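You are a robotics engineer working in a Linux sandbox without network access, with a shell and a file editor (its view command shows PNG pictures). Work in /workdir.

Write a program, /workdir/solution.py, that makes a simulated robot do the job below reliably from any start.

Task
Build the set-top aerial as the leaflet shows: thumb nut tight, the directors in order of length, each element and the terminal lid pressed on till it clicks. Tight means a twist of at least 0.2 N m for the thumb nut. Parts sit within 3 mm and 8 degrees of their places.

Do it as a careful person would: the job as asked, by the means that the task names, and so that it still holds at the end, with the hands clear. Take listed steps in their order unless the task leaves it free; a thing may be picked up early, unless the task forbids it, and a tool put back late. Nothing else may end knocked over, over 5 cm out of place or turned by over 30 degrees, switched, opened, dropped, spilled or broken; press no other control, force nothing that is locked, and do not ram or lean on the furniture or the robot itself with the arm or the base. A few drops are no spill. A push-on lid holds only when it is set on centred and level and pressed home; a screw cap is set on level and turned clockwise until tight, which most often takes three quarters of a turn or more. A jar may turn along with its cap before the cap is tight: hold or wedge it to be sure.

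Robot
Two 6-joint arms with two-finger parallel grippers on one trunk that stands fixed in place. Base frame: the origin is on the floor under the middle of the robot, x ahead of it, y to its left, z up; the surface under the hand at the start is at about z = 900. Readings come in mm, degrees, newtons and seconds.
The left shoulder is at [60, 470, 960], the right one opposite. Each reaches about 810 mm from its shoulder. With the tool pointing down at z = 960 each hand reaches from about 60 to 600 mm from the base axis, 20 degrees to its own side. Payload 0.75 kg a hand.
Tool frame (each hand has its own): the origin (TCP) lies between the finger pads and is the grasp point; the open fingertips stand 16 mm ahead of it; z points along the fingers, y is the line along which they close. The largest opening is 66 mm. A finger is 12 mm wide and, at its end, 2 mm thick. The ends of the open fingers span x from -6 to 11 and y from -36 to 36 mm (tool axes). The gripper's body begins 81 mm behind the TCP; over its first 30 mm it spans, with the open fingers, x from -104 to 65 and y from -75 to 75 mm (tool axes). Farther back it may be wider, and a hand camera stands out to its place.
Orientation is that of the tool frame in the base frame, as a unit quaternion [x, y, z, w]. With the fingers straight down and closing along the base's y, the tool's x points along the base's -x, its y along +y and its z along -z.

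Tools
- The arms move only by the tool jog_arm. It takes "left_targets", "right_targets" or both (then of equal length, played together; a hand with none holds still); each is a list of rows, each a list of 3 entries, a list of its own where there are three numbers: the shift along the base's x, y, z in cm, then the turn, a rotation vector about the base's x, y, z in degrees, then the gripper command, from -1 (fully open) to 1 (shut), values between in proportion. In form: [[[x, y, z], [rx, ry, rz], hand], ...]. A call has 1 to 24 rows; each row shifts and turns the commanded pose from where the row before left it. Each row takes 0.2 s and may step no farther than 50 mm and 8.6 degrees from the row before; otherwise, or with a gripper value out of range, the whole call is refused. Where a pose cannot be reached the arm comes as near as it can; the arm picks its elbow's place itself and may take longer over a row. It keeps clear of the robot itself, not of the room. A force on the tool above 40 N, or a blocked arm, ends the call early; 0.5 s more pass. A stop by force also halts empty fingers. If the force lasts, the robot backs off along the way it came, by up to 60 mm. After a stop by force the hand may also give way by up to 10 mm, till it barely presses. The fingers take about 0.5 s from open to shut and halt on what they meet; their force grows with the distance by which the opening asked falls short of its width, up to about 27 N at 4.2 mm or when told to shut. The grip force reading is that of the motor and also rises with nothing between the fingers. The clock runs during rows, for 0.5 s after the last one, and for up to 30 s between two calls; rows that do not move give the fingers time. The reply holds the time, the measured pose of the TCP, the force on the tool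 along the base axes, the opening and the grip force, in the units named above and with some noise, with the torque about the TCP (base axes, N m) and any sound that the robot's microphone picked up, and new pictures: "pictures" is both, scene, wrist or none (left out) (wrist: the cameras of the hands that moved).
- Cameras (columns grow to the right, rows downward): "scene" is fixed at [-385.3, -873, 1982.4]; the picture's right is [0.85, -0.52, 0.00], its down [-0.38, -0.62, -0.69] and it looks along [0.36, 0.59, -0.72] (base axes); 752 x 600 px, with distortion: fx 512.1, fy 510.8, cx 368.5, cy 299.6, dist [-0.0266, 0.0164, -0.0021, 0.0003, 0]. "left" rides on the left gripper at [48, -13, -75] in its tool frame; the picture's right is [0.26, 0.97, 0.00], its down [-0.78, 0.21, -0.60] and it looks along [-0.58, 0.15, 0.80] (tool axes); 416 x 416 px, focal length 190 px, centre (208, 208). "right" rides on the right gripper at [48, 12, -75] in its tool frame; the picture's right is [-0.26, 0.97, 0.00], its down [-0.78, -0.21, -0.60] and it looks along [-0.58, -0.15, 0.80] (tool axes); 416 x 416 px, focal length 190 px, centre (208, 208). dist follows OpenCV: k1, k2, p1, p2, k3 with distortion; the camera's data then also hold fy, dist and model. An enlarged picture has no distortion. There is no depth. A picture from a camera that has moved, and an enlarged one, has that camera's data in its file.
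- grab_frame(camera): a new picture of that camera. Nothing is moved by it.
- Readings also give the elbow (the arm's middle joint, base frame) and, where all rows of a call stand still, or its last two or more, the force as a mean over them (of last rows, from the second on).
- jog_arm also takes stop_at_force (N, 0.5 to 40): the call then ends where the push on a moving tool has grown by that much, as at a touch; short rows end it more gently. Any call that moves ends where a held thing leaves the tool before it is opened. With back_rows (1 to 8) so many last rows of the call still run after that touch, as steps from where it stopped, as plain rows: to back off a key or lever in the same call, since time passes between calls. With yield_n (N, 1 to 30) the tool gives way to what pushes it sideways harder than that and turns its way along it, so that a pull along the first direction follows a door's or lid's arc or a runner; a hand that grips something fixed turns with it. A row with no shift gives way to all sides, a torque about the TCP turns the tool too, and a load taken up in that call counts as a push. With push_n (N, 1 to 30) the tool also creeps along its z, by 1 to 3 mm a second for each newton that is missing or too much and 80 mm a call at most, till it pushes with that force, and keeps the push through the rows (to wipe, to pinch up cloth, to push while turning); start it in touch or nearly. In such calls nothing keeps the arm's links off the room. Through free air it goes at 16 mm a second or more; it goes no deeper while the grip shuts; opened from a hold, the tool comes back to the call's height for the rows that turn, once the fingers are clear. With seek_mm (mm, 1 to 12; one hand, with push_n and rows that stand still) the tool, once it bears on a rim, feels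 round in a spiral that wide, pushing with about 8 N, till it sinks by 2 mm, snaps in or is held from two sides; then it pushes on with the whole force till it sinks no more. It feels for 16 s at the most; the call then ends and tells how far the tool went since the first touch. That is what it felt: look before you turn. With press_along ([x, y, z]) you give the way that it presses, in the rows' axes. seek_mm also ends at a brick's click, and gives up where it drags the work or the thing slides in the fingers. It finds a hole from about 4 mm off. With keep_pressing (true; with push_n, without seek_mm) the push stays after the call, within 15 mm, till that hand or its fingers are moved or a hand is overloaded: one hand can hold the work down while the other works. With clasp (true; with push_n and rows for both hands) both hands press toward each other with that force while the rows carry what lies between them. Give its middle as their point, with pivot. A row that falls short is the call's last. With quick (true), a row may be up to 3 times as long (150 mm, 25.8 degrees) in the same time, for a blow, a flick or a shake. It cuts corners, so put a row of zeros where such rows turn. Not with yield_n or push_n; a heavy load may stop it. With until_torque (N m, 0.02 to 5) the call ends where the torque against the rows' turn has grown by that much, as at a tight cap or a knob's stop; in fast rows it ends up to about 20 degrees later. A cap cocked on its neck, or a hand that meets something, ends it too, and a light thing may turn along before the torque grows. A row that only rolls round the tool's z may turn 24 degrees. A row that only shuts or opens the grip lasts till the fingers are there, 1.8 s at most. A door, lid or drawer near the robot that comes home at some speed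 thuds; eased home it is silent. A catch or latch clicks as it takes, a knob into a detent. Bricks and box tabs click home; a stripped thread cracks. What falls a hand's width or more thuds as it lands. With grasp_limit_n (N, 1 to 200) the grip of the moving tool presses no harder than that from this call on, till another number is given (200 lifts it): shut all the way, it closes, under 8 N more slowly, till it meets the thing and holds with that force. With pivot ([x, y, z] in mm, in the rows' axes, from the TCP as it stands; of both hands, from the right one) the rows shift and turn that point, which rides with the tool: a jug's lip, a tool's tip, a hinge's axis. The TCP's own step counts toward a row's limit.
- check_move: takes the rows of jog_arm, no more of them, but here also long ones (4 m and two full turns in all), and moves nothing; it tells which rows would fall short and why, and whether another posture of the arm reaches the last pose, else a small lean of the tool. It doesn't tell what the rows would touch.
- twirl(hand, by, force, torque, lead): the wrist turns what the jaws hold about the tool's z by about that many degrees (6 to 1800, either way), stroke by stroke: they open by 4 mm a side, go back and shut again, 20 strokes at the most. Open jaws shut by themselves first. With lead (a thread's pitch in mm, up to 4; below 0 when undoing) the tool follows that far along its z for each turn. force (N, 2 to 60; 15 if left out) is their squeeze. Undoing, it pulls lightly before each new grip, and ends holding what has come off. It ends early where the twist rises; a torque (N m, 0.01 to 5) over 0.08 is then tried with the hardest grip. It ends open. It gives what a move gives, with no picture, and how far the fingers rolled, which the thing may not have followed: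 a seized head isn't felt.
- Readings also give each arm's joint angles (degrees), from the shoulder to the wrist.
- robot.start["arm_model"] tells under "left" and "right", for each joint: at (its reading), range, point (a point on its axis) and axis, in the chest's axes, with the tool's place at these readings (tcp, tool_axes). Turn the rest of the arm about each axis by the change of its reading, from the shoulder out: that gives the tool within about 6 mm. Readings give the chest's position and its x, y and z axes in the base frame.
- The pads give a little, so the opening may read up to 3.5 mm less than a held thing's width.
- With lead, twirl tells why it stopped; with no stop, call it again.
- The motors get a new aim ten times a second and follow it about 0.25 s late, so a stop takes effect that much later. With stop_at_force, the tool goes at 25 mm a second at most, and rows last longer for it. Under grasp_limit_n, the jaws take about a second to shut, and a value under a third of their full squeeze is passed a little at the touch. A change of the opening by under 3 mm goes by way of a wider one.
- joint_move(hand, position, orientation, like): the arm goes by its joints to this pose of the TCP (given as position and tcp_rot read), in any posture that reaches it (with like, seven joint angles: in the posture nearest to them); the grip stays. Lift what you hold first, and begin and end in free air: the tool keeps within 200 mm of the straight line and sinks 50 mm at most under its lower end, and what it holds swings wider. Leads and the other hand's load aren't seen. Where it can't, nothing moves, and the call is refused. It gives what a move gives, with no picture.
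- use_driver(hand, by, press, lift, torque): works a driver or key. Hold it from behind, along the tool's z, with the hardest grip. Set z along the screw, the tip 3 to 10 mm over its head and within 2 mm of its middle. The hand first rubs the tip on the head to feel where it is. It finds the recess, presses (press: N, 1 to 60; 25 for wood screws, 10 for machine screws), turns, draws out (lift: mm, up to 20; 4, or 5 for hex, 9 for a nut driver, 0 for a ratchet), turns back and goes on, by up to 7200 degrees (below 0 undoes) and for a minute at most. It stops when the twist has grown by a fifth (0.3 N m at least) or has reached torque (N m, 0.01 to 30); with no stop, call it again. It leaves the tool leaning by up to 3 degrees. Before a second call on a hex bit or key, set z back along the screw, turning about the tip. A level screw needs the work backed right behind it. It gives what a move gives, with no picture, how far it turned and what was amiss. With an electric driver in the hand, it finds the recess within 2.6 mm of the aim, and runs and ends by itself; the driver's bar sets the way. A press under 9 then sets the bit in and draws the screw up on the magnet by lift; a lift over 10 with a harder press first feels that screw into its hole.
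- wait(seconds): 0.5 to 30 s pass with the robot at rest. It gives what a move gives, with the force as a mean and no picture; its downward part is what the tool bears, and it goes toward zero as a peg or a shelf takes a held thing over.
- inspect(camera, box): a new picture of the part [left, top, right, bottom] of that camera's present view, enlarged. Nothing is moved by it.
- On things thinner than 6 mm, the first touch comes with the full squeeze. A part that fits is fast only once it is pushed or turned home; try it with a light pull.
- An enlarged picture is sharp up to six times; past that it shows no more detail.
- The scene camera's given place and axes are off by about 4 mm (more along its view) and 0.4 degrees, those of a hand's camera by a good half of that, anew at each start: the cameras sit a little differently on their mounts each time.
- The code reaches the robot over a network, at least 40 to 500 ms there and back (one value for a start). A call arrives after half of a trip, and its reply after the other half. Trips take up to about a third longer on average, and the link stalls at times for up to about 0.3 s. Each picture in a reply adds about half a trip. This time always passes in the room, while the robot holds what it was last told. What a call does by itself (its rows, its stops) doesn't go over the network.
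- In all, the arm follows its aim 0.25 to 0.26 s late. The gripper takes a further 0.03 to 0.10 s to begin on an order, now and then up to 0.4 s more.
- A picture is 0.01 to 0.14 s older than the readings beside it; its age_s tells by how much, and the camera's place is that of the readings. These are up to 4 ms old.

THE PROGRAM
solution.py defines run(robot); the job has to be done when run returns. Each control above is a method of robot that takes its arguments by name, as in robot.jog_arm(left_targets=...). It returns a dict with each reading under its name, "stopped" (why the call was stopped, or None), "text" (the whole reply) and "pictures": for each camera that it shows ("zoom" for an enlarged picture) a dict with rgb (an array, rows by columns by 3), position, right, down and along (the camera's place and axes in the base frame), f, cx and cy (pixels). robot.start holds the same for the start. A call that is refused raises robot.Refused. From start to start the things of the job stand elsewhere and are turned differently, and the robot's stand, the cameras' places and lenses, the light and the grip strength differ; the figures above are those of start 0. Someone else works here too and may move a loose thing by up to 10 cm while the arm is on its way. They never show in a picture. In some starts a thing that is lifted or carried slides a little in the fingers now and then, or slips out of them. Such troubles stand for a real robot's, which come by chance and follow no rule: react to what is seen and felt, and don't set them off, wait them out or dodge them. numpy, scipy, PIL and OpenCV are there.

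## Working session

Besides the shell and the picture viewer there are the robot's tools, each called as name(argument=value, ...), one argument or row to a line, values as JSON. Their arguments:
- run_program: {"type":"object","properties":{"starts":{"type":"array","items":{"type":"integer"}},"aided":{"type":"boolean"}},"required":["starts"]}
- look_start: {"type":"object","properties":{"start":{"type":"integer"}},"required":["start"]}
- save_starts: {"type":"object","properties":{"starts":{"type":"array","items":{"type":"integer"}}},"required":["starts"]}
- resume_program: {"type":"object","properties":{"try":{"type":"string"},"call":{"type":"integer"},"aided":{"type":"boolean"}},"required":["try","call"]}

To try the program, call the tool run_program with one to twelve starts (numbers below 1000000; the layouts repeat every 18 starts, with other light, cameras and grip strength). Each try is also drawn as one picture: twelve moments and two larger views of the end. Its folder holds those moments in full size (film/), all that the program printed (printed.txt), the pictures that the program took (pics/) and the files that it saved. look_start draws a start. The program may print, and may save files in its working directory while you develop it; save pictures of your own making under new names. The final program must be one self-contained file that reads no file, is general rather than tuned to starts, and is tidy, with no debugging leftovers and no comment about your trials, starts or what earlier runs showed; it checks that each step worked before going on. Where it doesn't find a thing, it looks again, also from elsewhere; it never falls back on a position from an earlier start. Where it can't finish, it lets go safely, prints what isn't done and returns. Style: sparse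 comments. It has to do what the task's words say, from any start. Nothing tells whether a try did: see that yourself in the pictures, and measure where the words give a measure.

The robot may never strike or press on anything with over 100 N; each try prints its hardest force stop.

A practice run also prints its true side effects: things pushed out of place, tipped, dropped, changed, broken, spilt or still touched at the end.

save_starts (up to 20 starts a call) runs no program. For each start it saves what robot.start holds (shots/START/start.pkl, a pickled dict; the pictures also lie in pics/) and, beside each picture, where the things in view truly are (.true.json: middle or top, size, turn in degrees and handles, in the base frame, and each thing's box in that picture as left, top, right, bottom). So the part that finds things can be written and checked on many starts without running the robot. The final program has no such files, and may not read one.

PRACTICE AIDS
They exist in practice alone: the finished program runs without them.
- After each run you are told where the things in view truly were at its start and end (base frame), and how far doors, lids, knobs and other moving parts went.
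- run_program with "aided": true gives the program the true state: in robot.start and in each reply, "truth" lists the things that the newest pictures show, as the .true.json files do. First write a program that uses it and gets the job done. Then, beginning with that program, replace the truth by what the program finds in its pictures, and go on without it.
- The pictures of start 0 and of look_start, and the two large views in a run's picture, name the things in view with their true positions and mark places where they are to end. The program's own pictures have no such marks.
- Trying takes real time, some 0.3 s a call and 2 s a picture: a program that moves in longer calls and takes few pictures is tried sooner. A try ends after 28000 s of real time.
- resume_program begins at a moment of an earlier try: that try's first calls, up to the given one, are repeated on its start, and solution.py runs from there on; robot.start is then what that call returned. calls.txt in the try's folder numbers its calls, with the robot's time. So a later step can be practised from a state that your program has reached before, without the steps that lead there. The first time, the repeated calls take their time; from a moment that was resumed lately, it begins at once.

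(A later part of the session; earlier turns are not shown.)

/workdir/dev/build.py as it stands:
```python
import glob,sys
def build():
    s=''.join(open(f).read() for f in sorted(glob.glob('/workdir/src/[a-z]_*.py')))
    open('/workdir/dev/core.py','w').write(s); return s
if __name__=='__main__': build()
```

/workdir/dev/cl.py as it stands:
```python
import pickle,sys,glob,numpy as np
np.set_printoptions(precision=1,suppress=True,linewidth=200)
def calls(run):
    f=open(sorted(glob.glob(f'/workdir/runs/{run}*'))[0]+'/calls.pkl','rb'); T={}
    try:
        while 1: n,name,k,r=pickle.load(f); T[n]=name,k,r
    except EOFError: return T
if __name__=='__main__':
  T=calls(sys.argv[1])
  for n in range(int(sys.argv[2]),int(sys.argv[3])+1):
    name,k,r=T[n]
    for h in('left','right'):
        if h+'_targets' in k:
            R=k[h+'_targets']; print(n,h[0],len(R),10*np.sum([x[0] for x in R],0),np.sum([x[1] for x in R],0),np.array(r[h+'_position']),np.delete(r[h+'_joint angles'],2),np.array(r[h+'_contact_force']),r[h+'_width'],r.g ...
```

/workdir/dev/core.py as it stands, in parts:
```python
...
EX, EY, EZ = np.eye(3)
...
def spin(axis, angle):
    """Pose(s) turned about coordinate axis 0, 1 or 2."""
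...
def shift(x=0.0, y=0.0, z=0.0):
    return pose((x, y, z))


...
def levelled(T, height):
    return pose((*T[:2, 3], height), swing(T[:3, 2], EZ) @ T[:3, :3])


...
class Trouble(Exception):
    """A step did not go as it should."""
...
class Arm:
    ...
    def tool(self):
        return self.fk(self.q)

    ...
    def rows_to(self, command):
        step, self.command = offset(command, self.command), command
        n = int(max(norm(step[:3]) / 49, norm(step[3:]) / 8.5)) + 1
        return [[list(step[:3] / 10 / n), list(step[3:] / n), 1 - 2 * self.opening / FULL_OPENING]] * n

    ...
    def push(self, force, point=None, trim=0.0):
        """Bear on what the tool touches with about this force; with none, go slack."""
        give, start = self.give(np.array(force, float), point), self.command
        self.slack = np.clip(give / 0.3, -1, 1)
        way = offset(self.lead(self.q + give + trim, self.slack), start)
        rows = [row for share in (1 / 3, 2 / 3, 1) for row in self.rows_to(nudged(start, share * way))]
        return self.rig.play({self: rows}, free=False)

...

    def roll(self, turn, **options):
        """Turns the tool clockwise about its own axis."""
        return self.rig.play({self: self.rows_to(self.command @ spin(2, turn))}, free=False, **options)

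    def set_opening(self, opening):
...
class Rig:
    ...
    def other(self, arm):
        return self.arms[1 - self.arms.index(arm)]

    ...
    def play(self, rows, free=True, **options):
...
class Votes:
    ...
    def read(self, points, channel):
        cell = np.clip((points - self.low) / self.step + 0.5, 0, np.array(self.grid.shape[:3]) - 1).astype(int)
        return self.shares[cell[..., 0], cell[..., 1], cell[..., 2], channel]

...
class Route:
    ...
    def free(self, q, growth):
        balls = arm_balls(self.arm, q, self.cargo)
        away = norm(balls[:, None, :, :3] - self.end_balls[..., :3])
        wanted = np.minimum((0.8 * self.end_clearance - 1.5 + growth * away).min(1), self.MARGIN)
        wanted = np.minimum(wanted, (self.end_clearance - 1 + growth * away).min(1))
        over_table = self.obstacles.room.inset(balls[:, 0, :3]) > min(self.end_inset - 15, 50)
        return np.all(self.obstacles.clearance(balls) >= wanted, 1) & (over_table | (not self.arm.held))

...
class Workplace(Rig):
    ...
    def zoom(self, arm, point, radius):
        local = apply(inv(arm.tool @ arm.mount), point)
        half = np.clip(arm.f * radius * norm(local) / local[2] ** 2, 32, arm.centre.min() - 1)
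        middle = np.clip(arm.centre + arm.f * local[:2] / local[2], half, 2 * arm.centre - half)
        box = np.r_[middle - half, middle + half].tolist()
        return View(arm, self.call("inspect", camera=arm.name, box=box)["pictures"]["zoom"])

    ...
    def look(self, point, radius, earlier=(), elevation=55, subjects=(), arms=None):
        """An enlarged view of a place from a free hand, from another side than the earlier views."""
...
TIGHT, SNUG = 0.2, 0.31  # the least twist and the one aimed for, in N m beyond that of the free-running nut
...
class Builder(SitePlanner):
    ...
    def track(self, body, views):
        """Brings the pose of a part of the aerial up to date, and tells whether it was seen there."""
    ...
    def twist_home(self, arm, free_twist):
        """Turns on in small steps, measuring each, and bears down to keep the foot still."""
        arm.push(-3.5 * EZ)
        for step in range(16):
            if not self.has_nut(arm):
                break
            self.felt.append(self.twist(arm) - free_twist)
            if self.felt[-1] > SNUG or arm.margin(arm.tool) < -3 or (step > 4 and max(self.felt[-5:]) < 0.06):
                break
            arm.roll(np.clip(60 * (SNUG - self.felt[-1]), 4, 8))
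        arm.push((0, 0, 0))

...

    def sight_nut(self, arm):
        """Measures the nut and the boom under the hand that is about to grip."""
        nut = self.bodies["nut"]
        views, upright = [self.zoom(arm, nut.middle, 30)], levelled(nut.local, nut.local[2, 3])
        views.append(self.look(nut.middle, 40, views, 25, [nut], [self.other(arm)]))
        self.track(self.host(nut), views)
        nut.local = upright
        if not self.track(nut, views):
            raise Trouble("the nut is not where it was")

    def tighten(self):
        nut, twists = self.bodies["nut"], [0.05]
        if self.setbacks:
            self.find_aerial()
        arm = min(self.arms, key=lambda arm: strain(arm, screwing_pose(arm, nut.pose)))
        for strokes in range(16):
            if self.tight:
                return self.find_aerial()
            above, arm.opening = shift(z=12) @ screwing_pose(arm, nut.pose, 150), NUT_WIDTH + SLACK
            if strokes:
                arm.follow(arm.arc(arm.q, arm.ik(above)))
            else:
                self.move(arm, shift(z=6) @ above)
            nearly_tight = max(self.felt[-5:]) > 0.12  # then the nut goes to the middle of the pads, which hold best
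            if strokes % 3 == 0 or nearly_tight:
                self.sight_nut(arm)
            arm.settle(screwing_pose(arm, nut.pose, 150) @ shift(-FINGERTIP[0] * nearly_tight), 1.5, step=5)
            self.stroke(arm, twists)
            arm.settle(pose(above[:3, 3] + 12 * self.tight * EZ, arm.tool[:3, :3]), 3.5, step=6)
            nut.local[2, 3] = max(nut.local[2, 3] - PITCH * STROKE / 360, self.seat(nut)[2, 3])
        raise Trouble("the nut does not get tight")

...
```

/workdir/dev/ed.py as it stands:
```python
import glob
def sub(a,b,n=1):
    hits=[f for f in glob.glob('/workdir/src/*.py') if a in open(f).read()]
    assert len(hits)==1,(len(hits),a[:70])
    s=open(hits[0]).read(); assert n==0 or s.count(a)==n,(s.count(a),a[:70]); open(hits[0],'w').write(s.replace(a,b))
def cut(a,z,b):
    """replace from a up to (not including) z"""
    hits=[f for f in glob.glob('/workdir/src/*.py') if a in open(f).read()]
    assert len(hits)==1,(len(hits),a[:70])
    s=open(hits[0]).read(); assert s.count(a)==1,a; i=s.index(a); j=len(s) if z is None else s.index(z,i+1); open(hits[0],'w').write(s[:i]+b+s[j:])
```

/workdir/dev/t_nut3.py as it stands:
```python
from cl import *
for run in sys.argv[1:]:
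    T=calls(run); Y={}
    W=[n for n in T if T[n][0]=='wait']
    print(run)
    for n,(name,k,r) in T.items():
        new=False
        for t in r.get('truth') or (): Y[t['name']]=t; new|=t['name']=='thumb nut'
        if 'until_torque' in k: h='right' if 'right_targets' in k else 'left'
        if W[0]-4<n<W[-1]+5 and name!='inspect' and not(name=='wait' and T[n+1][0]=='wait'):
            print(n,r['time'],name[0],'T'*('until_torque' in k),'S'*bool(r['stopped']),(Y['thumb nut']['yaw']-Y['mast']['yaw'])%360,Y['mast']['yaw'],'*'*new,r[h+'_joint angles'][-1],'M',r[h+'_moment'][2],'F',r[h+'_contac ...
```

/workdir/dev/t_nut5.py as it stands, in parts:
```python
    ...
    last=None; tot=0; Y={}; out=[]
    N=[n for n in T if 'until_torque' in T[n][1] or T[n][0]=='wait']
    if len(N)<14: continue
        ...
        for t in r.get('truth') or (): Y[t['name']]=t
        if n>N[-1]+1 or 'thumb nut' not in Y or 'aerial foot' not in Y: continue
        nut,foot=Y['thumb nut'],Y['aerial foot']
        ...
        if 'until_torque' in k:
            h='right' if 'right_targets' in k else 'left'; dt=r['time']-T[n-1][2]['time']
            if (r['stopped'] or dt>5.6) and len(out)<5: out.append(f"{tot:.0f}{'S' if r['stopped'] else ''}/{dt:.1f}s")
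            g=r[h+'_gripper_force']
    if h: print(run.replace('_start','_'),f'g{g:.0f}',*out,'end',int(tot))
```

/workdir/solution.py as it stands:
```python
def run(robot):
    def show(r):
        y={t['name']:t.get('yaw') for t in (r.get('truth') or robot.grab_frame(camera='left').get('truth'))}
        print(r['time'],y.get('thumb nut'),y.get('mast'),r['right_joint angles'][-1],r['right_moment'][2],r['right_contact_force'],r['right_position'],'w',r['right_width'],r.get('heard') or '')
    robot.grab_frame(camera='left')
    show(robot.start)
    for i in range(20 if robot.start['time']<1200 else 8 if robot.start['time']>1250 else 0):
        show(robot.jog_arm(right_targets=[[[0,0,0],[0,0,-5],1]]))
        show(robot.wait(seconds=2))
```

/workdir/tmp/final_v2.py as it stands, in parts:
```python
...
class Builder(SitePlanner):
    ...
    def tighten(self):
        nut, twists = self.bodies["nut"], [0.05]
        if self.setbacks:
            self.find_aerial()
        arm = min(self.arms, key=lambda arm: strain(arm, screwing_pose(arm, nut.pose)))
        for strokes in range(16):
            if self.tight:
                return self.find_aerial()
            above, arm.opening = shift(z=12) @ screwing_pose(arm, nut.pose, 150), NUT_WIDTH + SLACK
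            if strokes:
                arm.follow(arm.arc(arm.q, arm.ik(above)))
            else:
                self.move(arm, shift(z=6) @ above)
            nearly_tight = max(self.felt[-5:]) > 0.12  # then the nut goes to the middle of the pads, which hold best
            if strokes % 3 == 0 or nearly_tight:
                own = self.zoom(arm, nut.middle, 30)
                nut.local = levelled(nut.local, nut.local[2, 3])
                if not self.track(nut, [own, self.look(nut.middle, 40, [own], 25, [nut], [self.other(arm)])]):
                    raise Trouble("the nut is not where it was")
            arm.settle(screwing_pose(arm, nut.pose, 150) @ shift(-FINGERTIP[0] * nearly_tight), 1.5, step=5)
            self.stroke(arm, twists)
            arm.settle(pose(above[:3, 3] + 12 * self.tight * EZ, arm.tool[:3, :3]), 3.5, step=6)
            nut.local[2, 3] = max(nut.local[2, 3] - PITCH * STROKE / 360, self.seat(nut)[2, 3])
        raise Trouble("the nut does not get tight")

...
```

```bash
cd /workdir/dev; cat > t_nut6.py <<'E'
from cl import *
import os
D={}
for R in sorted(glob.glob('/workdir/runs/0[23]*')):
    if not os.path.exists(R+'/calls.pkl'): continue
    run=os.path.basename(R)
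    try: T=calls(run)
    except Exception: continue
    last=None; tot=0; Y={}; out=[]; free=[.05]; stroke=0
    N=[n for n in T if 'until_torque' in T[n][1] or T[n][0]=='wait']
    if len(N)<14: continue
    for n,(name,k,r) in T.items():
        for t in r.get('truth') or (): Y[t['name']]=t
        if n>N[-1]+1 or 'thumb nut' not in Y or 'aerial foot' not in Y or 'mast' not in Y: continue
        nut,foot=Y['thumb nut'],Y['aerial foot']
        if last is None and not(n>N[0]-60 and 1030<nut['centre'][2]<1039 and np.hypot(*np.subtract(nut['centre'],foot['centre'])[:2])<8): continue
        y=nut['yaw']-foot['yaw']
        if last is not None: lo=60 if 'until_torque' in k else 200; tot+=(last-y+lo)%360-lo
        last=y
        if 'until_torque' in k:
            h='right' if 'right_targets' in k else 'left'; stroke+=bool(out)
            if not r['stopped'] and r[h+'_moment'][2]<np.median(free)+.1: free.append(r[h+'_moment'][2])
        if name=='wait' and T.get(n+1,'x')[0]!='wait':
            m=n
            while T[m][0]=='wait': m-=1
            tw=(Y['mast']['yaw']-foot['yaw']+90)%180-90
            out.append((stroke,tot+tw-2160-17*('211' in run),T[m][2][h+'_moment'][2]-np.median(free),np.mean([T[i][2][h+'_moment'][2] for i in range(m+1,n+1)])-np.median(free),r[h+'_width'],r[h+'_gripper_force'],np.median(free)))
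    if out: D[run.replace('_start','_')]=np.array(out)
pickle.dump(D,open('/workdir/tmp/nut.pkl','wb'))
for k,a in D.items():
    if a[0,5]<27.5 or a[-1,0]: print(k,f'g{a[0,5]:.0f} f{a[0,6]*100:.0f}',*[('| ' if i and x[0]>a[i-1,0] else '')+f'{x[1]:.0f}:{x[2]*100:.0f}/{x[3]*100:.0f}' for i,x in enumerate(a[:22])])
print(len(D))
E
python t_nut6.py; grep -n -i '"nut"' ../src/[deghj]*.py
```

```text
022_0 g27 f5 13:-4/-6 13:11/6 14:-3/-1 14:13/10 19:28/17 22:31/21 24:33/21 27:40/27
024_0 g27 f5 16:-14/-12 17:20/12 23:28/22 24:24/19 25:28/21 26:29/20 27:26/19 28:26/20 29:19/15 30:34/20 31:42/29
024_1 g22 f4 9:-16/-11 10:15/8 16:19/15 21:29/20 24:37/25 25:32/21 25:30/21 26:25/24 27:27/18 28:3/3 | 27:4/6 28:17/15 29:33/23 29:2/3 29:10/9 30:13/11 34:49/38
026_0 g27 f3 8:-7/-6 10:13/8 15:23/13 20:31/20 22:30/21 24:31/25 25:31/25
028_112 g22 f4 8:-17/-14 9:13/9 15:23/15 21:28/18 24:28/23 25:28/21 26:27/17 27:26/20 27:15/14 30:46/33
028_113 g33 f3 13:-1/-3 17:23/17 21:31/22 22:26/19 22:25/17 22:15/-5 | 24:-7/-5 25:31/22 26:38/26
029_132 g27 f3 16:-5/-5 17:21/13 22:30/17 24:26/19 24:16/7 30:41/27 34:42/33
029_138 g20 f5 6:-1/-2 11:8/9 16:25/13 17:21/14 18:-1/8 23:33/25 26:38/29 26:7/1
029_139 g25 f4 12:-12/-6 15:22/15 22:26/20 26:36/28 27:30/19 28:24/22 28:8/1 32:42/32
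029_141 g25 f4 11:-20/-13 13:22/10 19:27/20 24:33/25 27:36/29 30:40/30 31:32/26 32:35/27 33:27/21 33:6/7 35:13/10 34:19/19 35:23/21 39:58/50 | 39:-7/-5 40:32/26 40:31/29 41:30/24 41:10/10 42:12/14 43:18/17 43:36/26
030_0 g27 f4 16:-3/-2 21:24/18 25:28/22 26:30/22 27:20/19 28:38/27 31:46/33
030_131 g22 f4 8:-12/-12 12:20/14 16:23/17 22:32/22 27:37/30 28:29/22 28:28/24 29:27/21 29:4/4 29:11/9 30:19/15 31:25/18 36:46/33
030_146 g20 f4 13:-5/-1 14:11/9 14:9/9 20:31/20 24:31/26 29:31/21 35:49/44
030_147 g25 f4 12:-6/-5 14:23/10 19:28/15 21:22/13 21:25/11 28:38/25 28:15/12 29:18/17 30:31/24 32:50/37 | 30:-31/-23 29:-7/-7 30:9/4 34:4/3 41:8/4 50:13/8 57:21/8 65:20/12 72:24/17 79:27/17 89:26/14 97:31/16
030_155 g27 f4 13:-6/-6 16:22/16 21:26/22 25:36/26 26:30/24 27:31/20 26:10/8 32:50/36
031_131 g22 f3 11:3/-2 15:26/15 16:11/14 16:11/9 16:0/-2 17:20/12 19:30/19 21:26/20 22:19/17 25:39/28 28:40/32
031_147 g25 f3 12:-13/-11 15:21/12 20:26/20 25:35/23 26:29/23 27:28/19 27:14/-0 31:48/32
031_158 g26 f3 10:3/0 15:27/15 18:25/17 18:21/7 24:35/25 27:37/27 30:49/35
034_1800 g22 f4 14:-2/-6 16:26/20 22:30/20 22:20/16 23:16/14 23:18/10 25:12/8 25:18/15 | 24:-4/-5 25:20/14 | 26:-4/-4 26:22/9 | 26:2/-5 26:12/12 | 26:-2/-2 27:16/12 | 27:-0/0 | 27:-2/-1 | 27:-2/-3 27:16/12 | 28:1/-3 28:16/13
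034_206 g23 f4 16:-21/-11 16:25/16 22:27/24 26:35/25 29:41/31 30:26/19 31:27/17 31:21/15 31:10/6 31:21/16 32:25/20
034_212 g22 f5 13:-8/-2 14:19/13 15:16/13 | 20:-6/-6 21:29/17 23:29/20 24:19/15 26:37/23 29:42/20 29:16/12 29:14/13 | 31:-8/-2 32:20/12 32:19/13 | 32:-2/-2 33:16/15 33:18/16 33:1/1 | 33:-4/-5 | 34:-5/-3 34:20/18 35:17/17
61
../src/e_parts.py:9:    "mast": ("foot", shift(z=12)), "boom": ("mast", shift(-STUD_HOLE, 0, 94.7)), "nut": ("mast", shift(z=109.7)),
../src/e_parts.py:24:    return where[..., None, :, :] @ spin(2, np.arange(0, 360, {"boom": 360, "nut": 30}.get(name, 180)))
../src/e_parts.py:50:        "nut": Shape([("brass", ring(12.85, 12, 5.3, 15), 0), ("brass", ring(7.5, 12, 0, 6), 0)],
../src/h_find.py:11:    "reflector": ("black", (0, 0, 30), 18), "mast": ("black", (0, 0, 95), 24), "nut": ("brass", (0, 0, 10), 20),
../src/h_find.py:14:    "mast": [EZ, EX + 0.11 * EZ, EY + 0.06 * EZ], "nut": [EZ, -EZ, EX + 0.27 * EY, EX + EZ],
../src/h_find.py:208:    middle = {"nut": 10.1, "lid": 5, "dipole": 13.3, "mast": 95, "reflector": 35}.get(name, 7)
../src/h_find.py:216:    for turn in {"mast": (0, 45, 90, 135), "nut": (0, 15), "lid": (0, 90)}.get(name, (0,)):
../src/h_find.py:219:    if name == "nut":
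../src/j_grasp.py:40:    elif name == "nut":
```

```bash
cd /workdir/dev; python t_nut3.py 030_start147 | awk '$1>580{$2="";print}' | sed 's/\.0 / /g; s/ \* / /' | awk '$NF>5' | cut -c1-52 | tail -42; tail -3 ../runs/030_start147/printed.txt | cut -c1-300
```

```text
618  j 90 -166 -151.7 M -0.03 F -0.2 z 1046.1 w 24.9
619  j T S 90 -164 -145.9 M -0.33 F 0.2 z 1046.3 w 2
620  j 91 -164 -146.7 M -0.27 F 14.2 z 1045.8 w 23.9
623  w 91 -164 -147.4 M -0.17 F 14.1 z 1045.7 w 23.9
624  j 91 -164 -140.8 M -0.03 F 10.9 z 1042.2 w 23.4
627  w 92 -165 -140.5 M -0.04 F 12 z 1042.2 w 23.3 2
628  j 92 -168 -133.5 M 0.13 F 15.1 z 1041.2 w 23.3 
631  w 91 -168 -133.1 M 0.07 F 16.1 z 1041.1 w 23.3 
632  j 88 -168 -125.3 M 0.08 F 14.8 z 1040 w 23.3 25
635  w 87 -168 -124.9 M 0.02 F 18.2 z 1039.9 w 23.3 
636  j 80 -168 -117.8 M 0.12 F 9.5 z 1039.9 w 23.3 2
639  w 80 -168 -117.2 M 0.07 F 11.5 z 1039.9 w 23.3 
640  j 73 -169 -109.7 M 0.17 F 15 z 1039.8 w 23.3 24
643  w 71 -168 -109 M 0.12 F 16.7 z 1039.8 w 23.3 25
644  j 65 -169 -101.7 M 0.25 F 14 z 1039.8 w 23.3 25
647  w 64 -168 -101.2 M 0.12 F 17.3 z 1039.8 w 23.3 
648  j 57 -169 -93.9 M 0.24 F 17.9 z 1039.8 w 23.3 2
651  w 56 -168 -93.4 M 0.15 F 16.8 z 1039.7 w 23.3 2
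652  j 50 -169 -86.6 M 0.28 F 10.8 z 1039.7 w 23.4 2
655  w 49 -169 -86 M 0.2 F 10.9 z 1039.7 w 23.4 24.7
656  j 42 -169 -78.9 M 0.31 F 14.6 z 1039.7 w 23.4 2
659  w 42 -169 -78.2 M 0.17 F 15.3 z 1039.7 w 23.4 2
660  j 34 -169 -70.7 M 0.3 F 10.5 z 1039.7 w 23.4 25
663  w 32 -168 -69.6 M 0.17 F 11.4 z 1039.7 w 23.3 2
664  j 27 -169 -62.8 M 0.35 F 17.5 z 1039.7 w 23.4 2
667  w 24 -168 -61.6 M 0.19 F 11 z 1039.7 w 23.4 25.
668  j 19 -169 -55.1 M 0.35 F 9.9 z 1039.7 w 23.3 25
671  w 17 -168 -53.9 M 0.21 F 16.6 z 1039.7 w 23.4 2
672  j 12 -169 -47.8 M 0.46 F 17.7 z 1039.6 w 23.3 2
675  w 9 -168 -45.8 M 0.17 F 15.4 z 1039.6 w 23.3 24
676  j 4 -169 -39.9 M 0.49 F 16.2 z 1039.6 w 23.3 25
679  w 1 -168 -37.9 M 0.2 F 16.5 z 1039.8 w 23.3 24.
680  j 356 -169 -32.3 M 0.43 F 17.3 z 1039.8 w 23.3 
683  w 356 -169 -31.4 M 0.28 F 18 z 1039.8 w 23.4 25
684  j 355 -169 -28.8 M 0.49 F 13.2 z 1039.8 w 23.6 
CUT
9 prints: the fingers have no hold on the nut. | the reflector does not go onto its seat. | the reflector sits badly in the fingers. | no place to look from.
calls 1653 real 6019 cpu 430 mem 427
```

```bash
cd /workdir/dev && python - <<'E'
from ed import *
sub("""                self.sight_nut(arm)
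""","""                own = self.zoom(arm, nut.middle, 30)
                nut.local = levelled(nut.local, nut.local[2, 3])
                if not self.track(nut, [own, self.look(nut.middle, 40, [own], 25, [nut], [self.other(arm)])]):
                    raise Trouble("the nut is not where it was")
""")
import re
p='/workdir/src/n_build.py'; s=open(p).read()
a=s.index('    def sight_nut'); z=s.index('    def tighten')
open(p,'w').write(s[:a]+s[z:])
sub("""        arm.push(-3.5 * EZ)
        for step in range(16):""","""        level = arm.tool[2, 3]
        arm.push(-3.5 * EZ)
        for step in range(16):""")
sub("""            arm.roll(np.clip(60 * (SNUG - self.felt[-1]), 4, 8))
""","""            sunk = max(level - arm.tool[2, 3], 0)  # pads that slip round the nut also slide down it, so the push eases
            level -= sunk
            arm.roll(np.clip(60 * (SNUG - self.felt[-1]), 4, 8), rise=sunk)
""")
sub("""    def roll(self, turn, **options):
        \"\"\"Turns the tool clockwise about its own axis.\"\"\"
        return self.rig.play({self: self.rows_to(self.command @ spin(2, turn))}, free=False, **options)
""","""    def roll(self, turn, rise=0.0, **options):
        \"\"\"Turns the tool clockwise about its own axis.\"\"\"
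        return self.rig.play({self: self.rows_to(shift(z=rise) @ self.command @ spin(2, turn))}, free=False, **options)
""")
E
cd /workdir; python dev/build.py; awk 'length>120' dev/core.py | wc -l; diff dev/core.py tmp/final_v2.py; timeout 400 dev/mocks 139; dev/use -; ls tmp/droptest
```

```text
0
285c285
<     def roll(self, turn, rise=0.0, **options):
---
>     def roll(self, turn, **options):
287c287
<         return self.rig.play({self: self.rows_to(shift(z=rise) @ self.command @ spin(2, turn))}, free=False, **options)
---
>         return self.rig.play({self: self.rows_to(self.command @ spin(2, turn))}, free=False, **options)
2527d2526
<         level = arm.tool[2, 3]
2535,2537c2534
<             sunk = max(level - arm.tool[2, 3], 0)  # pads that slip round the nut also slide down it, so the push eases
<             level -= sunk
<             arm.roll(np.clip(60 * (SNUG - self.felt[-1]), 4, 8), rise=sunk)
---
>             arm.roll(np.clip(60 * (SNUG - self.felt[-1]), 4, 8))
2606c2603
<         print(f"The aerial is built; the thumb nut took a twist of {max(builder.felt):.2f} N m.")
---
>         print("The aerial is built.")
139 ok calls 397 pics 153 time 1160 cpu 76 mem 185 (327.0 -60.0 899.0 y100 t0.0) again::0 **:0 hand_over:yel,yel,red move_aside:yel,blu,lid
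ls: cannot access 'tmp/droptest': No such file or directory
```

```bash
cd /workdir; cat solution.py; ls; ls dev tmp | head -100; wc dev/core.py; diff tmp/final_v2.py dev/core.py
```

```text
import sys; sys.path.insert(0,'/workdir/dev')
from drive import drive
def run(robot): drive(robot,None,None)
dev
pics
runs
shots
solution.py
src
start0
tmp
dev:
__pycache__
anch.py
ba0.py
base0.py
build.py
cad.py
cal0.py
cl.py
cmds.py
col.py
core.py
dims.py
drive.py
ed.py
gt.py
lay.py
lg
memlog
mock.py
mocks
mont.py
obs.py
obs2.py
off.py
ov
presses.py
rec.py
replay.py
t.py
t1.py
t2.py
t3.py
t4.py
t5.py
t6.py
t7.py
t_base.py
t_base2.py
t_base3.py
t_cal.py
t_case.py
t_find.py
t_fine.py
t_lim.py
t_mem.py
t_nosite.py
t_nut.py
t_nut2.py
t_nut3.py
t_nut4.py
t_nut5.py
t_nut6.py
t_obs.py
t_rev.py
t_site.py
t_survey.py
tr.py
un.py
use
x.py

tmp:
a.png
an.py
ba0.pkl
boom.png
c1.txt
c2.txt
col.pkl
dipole.png
director.png
f1.txt
f2.txt
final_v1.py
final_v2.py
foot.png
lid.png
m.png
m0.png
m1.png
m10.png
m16.png
m2.png
mast.png
mock0.txt
mock1.txt
mock10.txt
mock11.txt
mock113.txt
mock116.txt
mock12.txt
mock13.txt
mock138.txt
mock139.txt
mock14.txt
mock15.txt
mock16.txt
mock17.txt
mock2.txt
  2610  15877 133685 dev/core.py
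285c285
<     def roll(self, turn, **options):
---
>     def roll(self, turn, rise=0.0, **options):
287c287
<         return self.rig.play({self: self.rows_to(self.command @ spin(2, turn))}, free=False, **options)
---
>         return self.rig.play({self: self.rows_to(shift(z=rise) @ self.command @ spin(2, turn))}, free=False, **options)
2526a2527
>         level = arm.tool[2, 3]
2534c2535,2537
<             arm.roll(np.clip(60 * (SNUG - self.felt[-1]), 4, 8))
---
>             sunk = max(level - arm.tool[2, 3], 0)  # pads that slip round the nut also slide down it, so the push eases
>             level -= sunk
>             arm.roll(np.clip(60 * (SNUG - self.felt[-1]), 4, 8), rise=sunk)
2603c2606
<         print("The aerial is built.")
---
>         print(f"The aerial is built; the thumb nut took a twist of {max(builder.felt):.2f} N m.")
```

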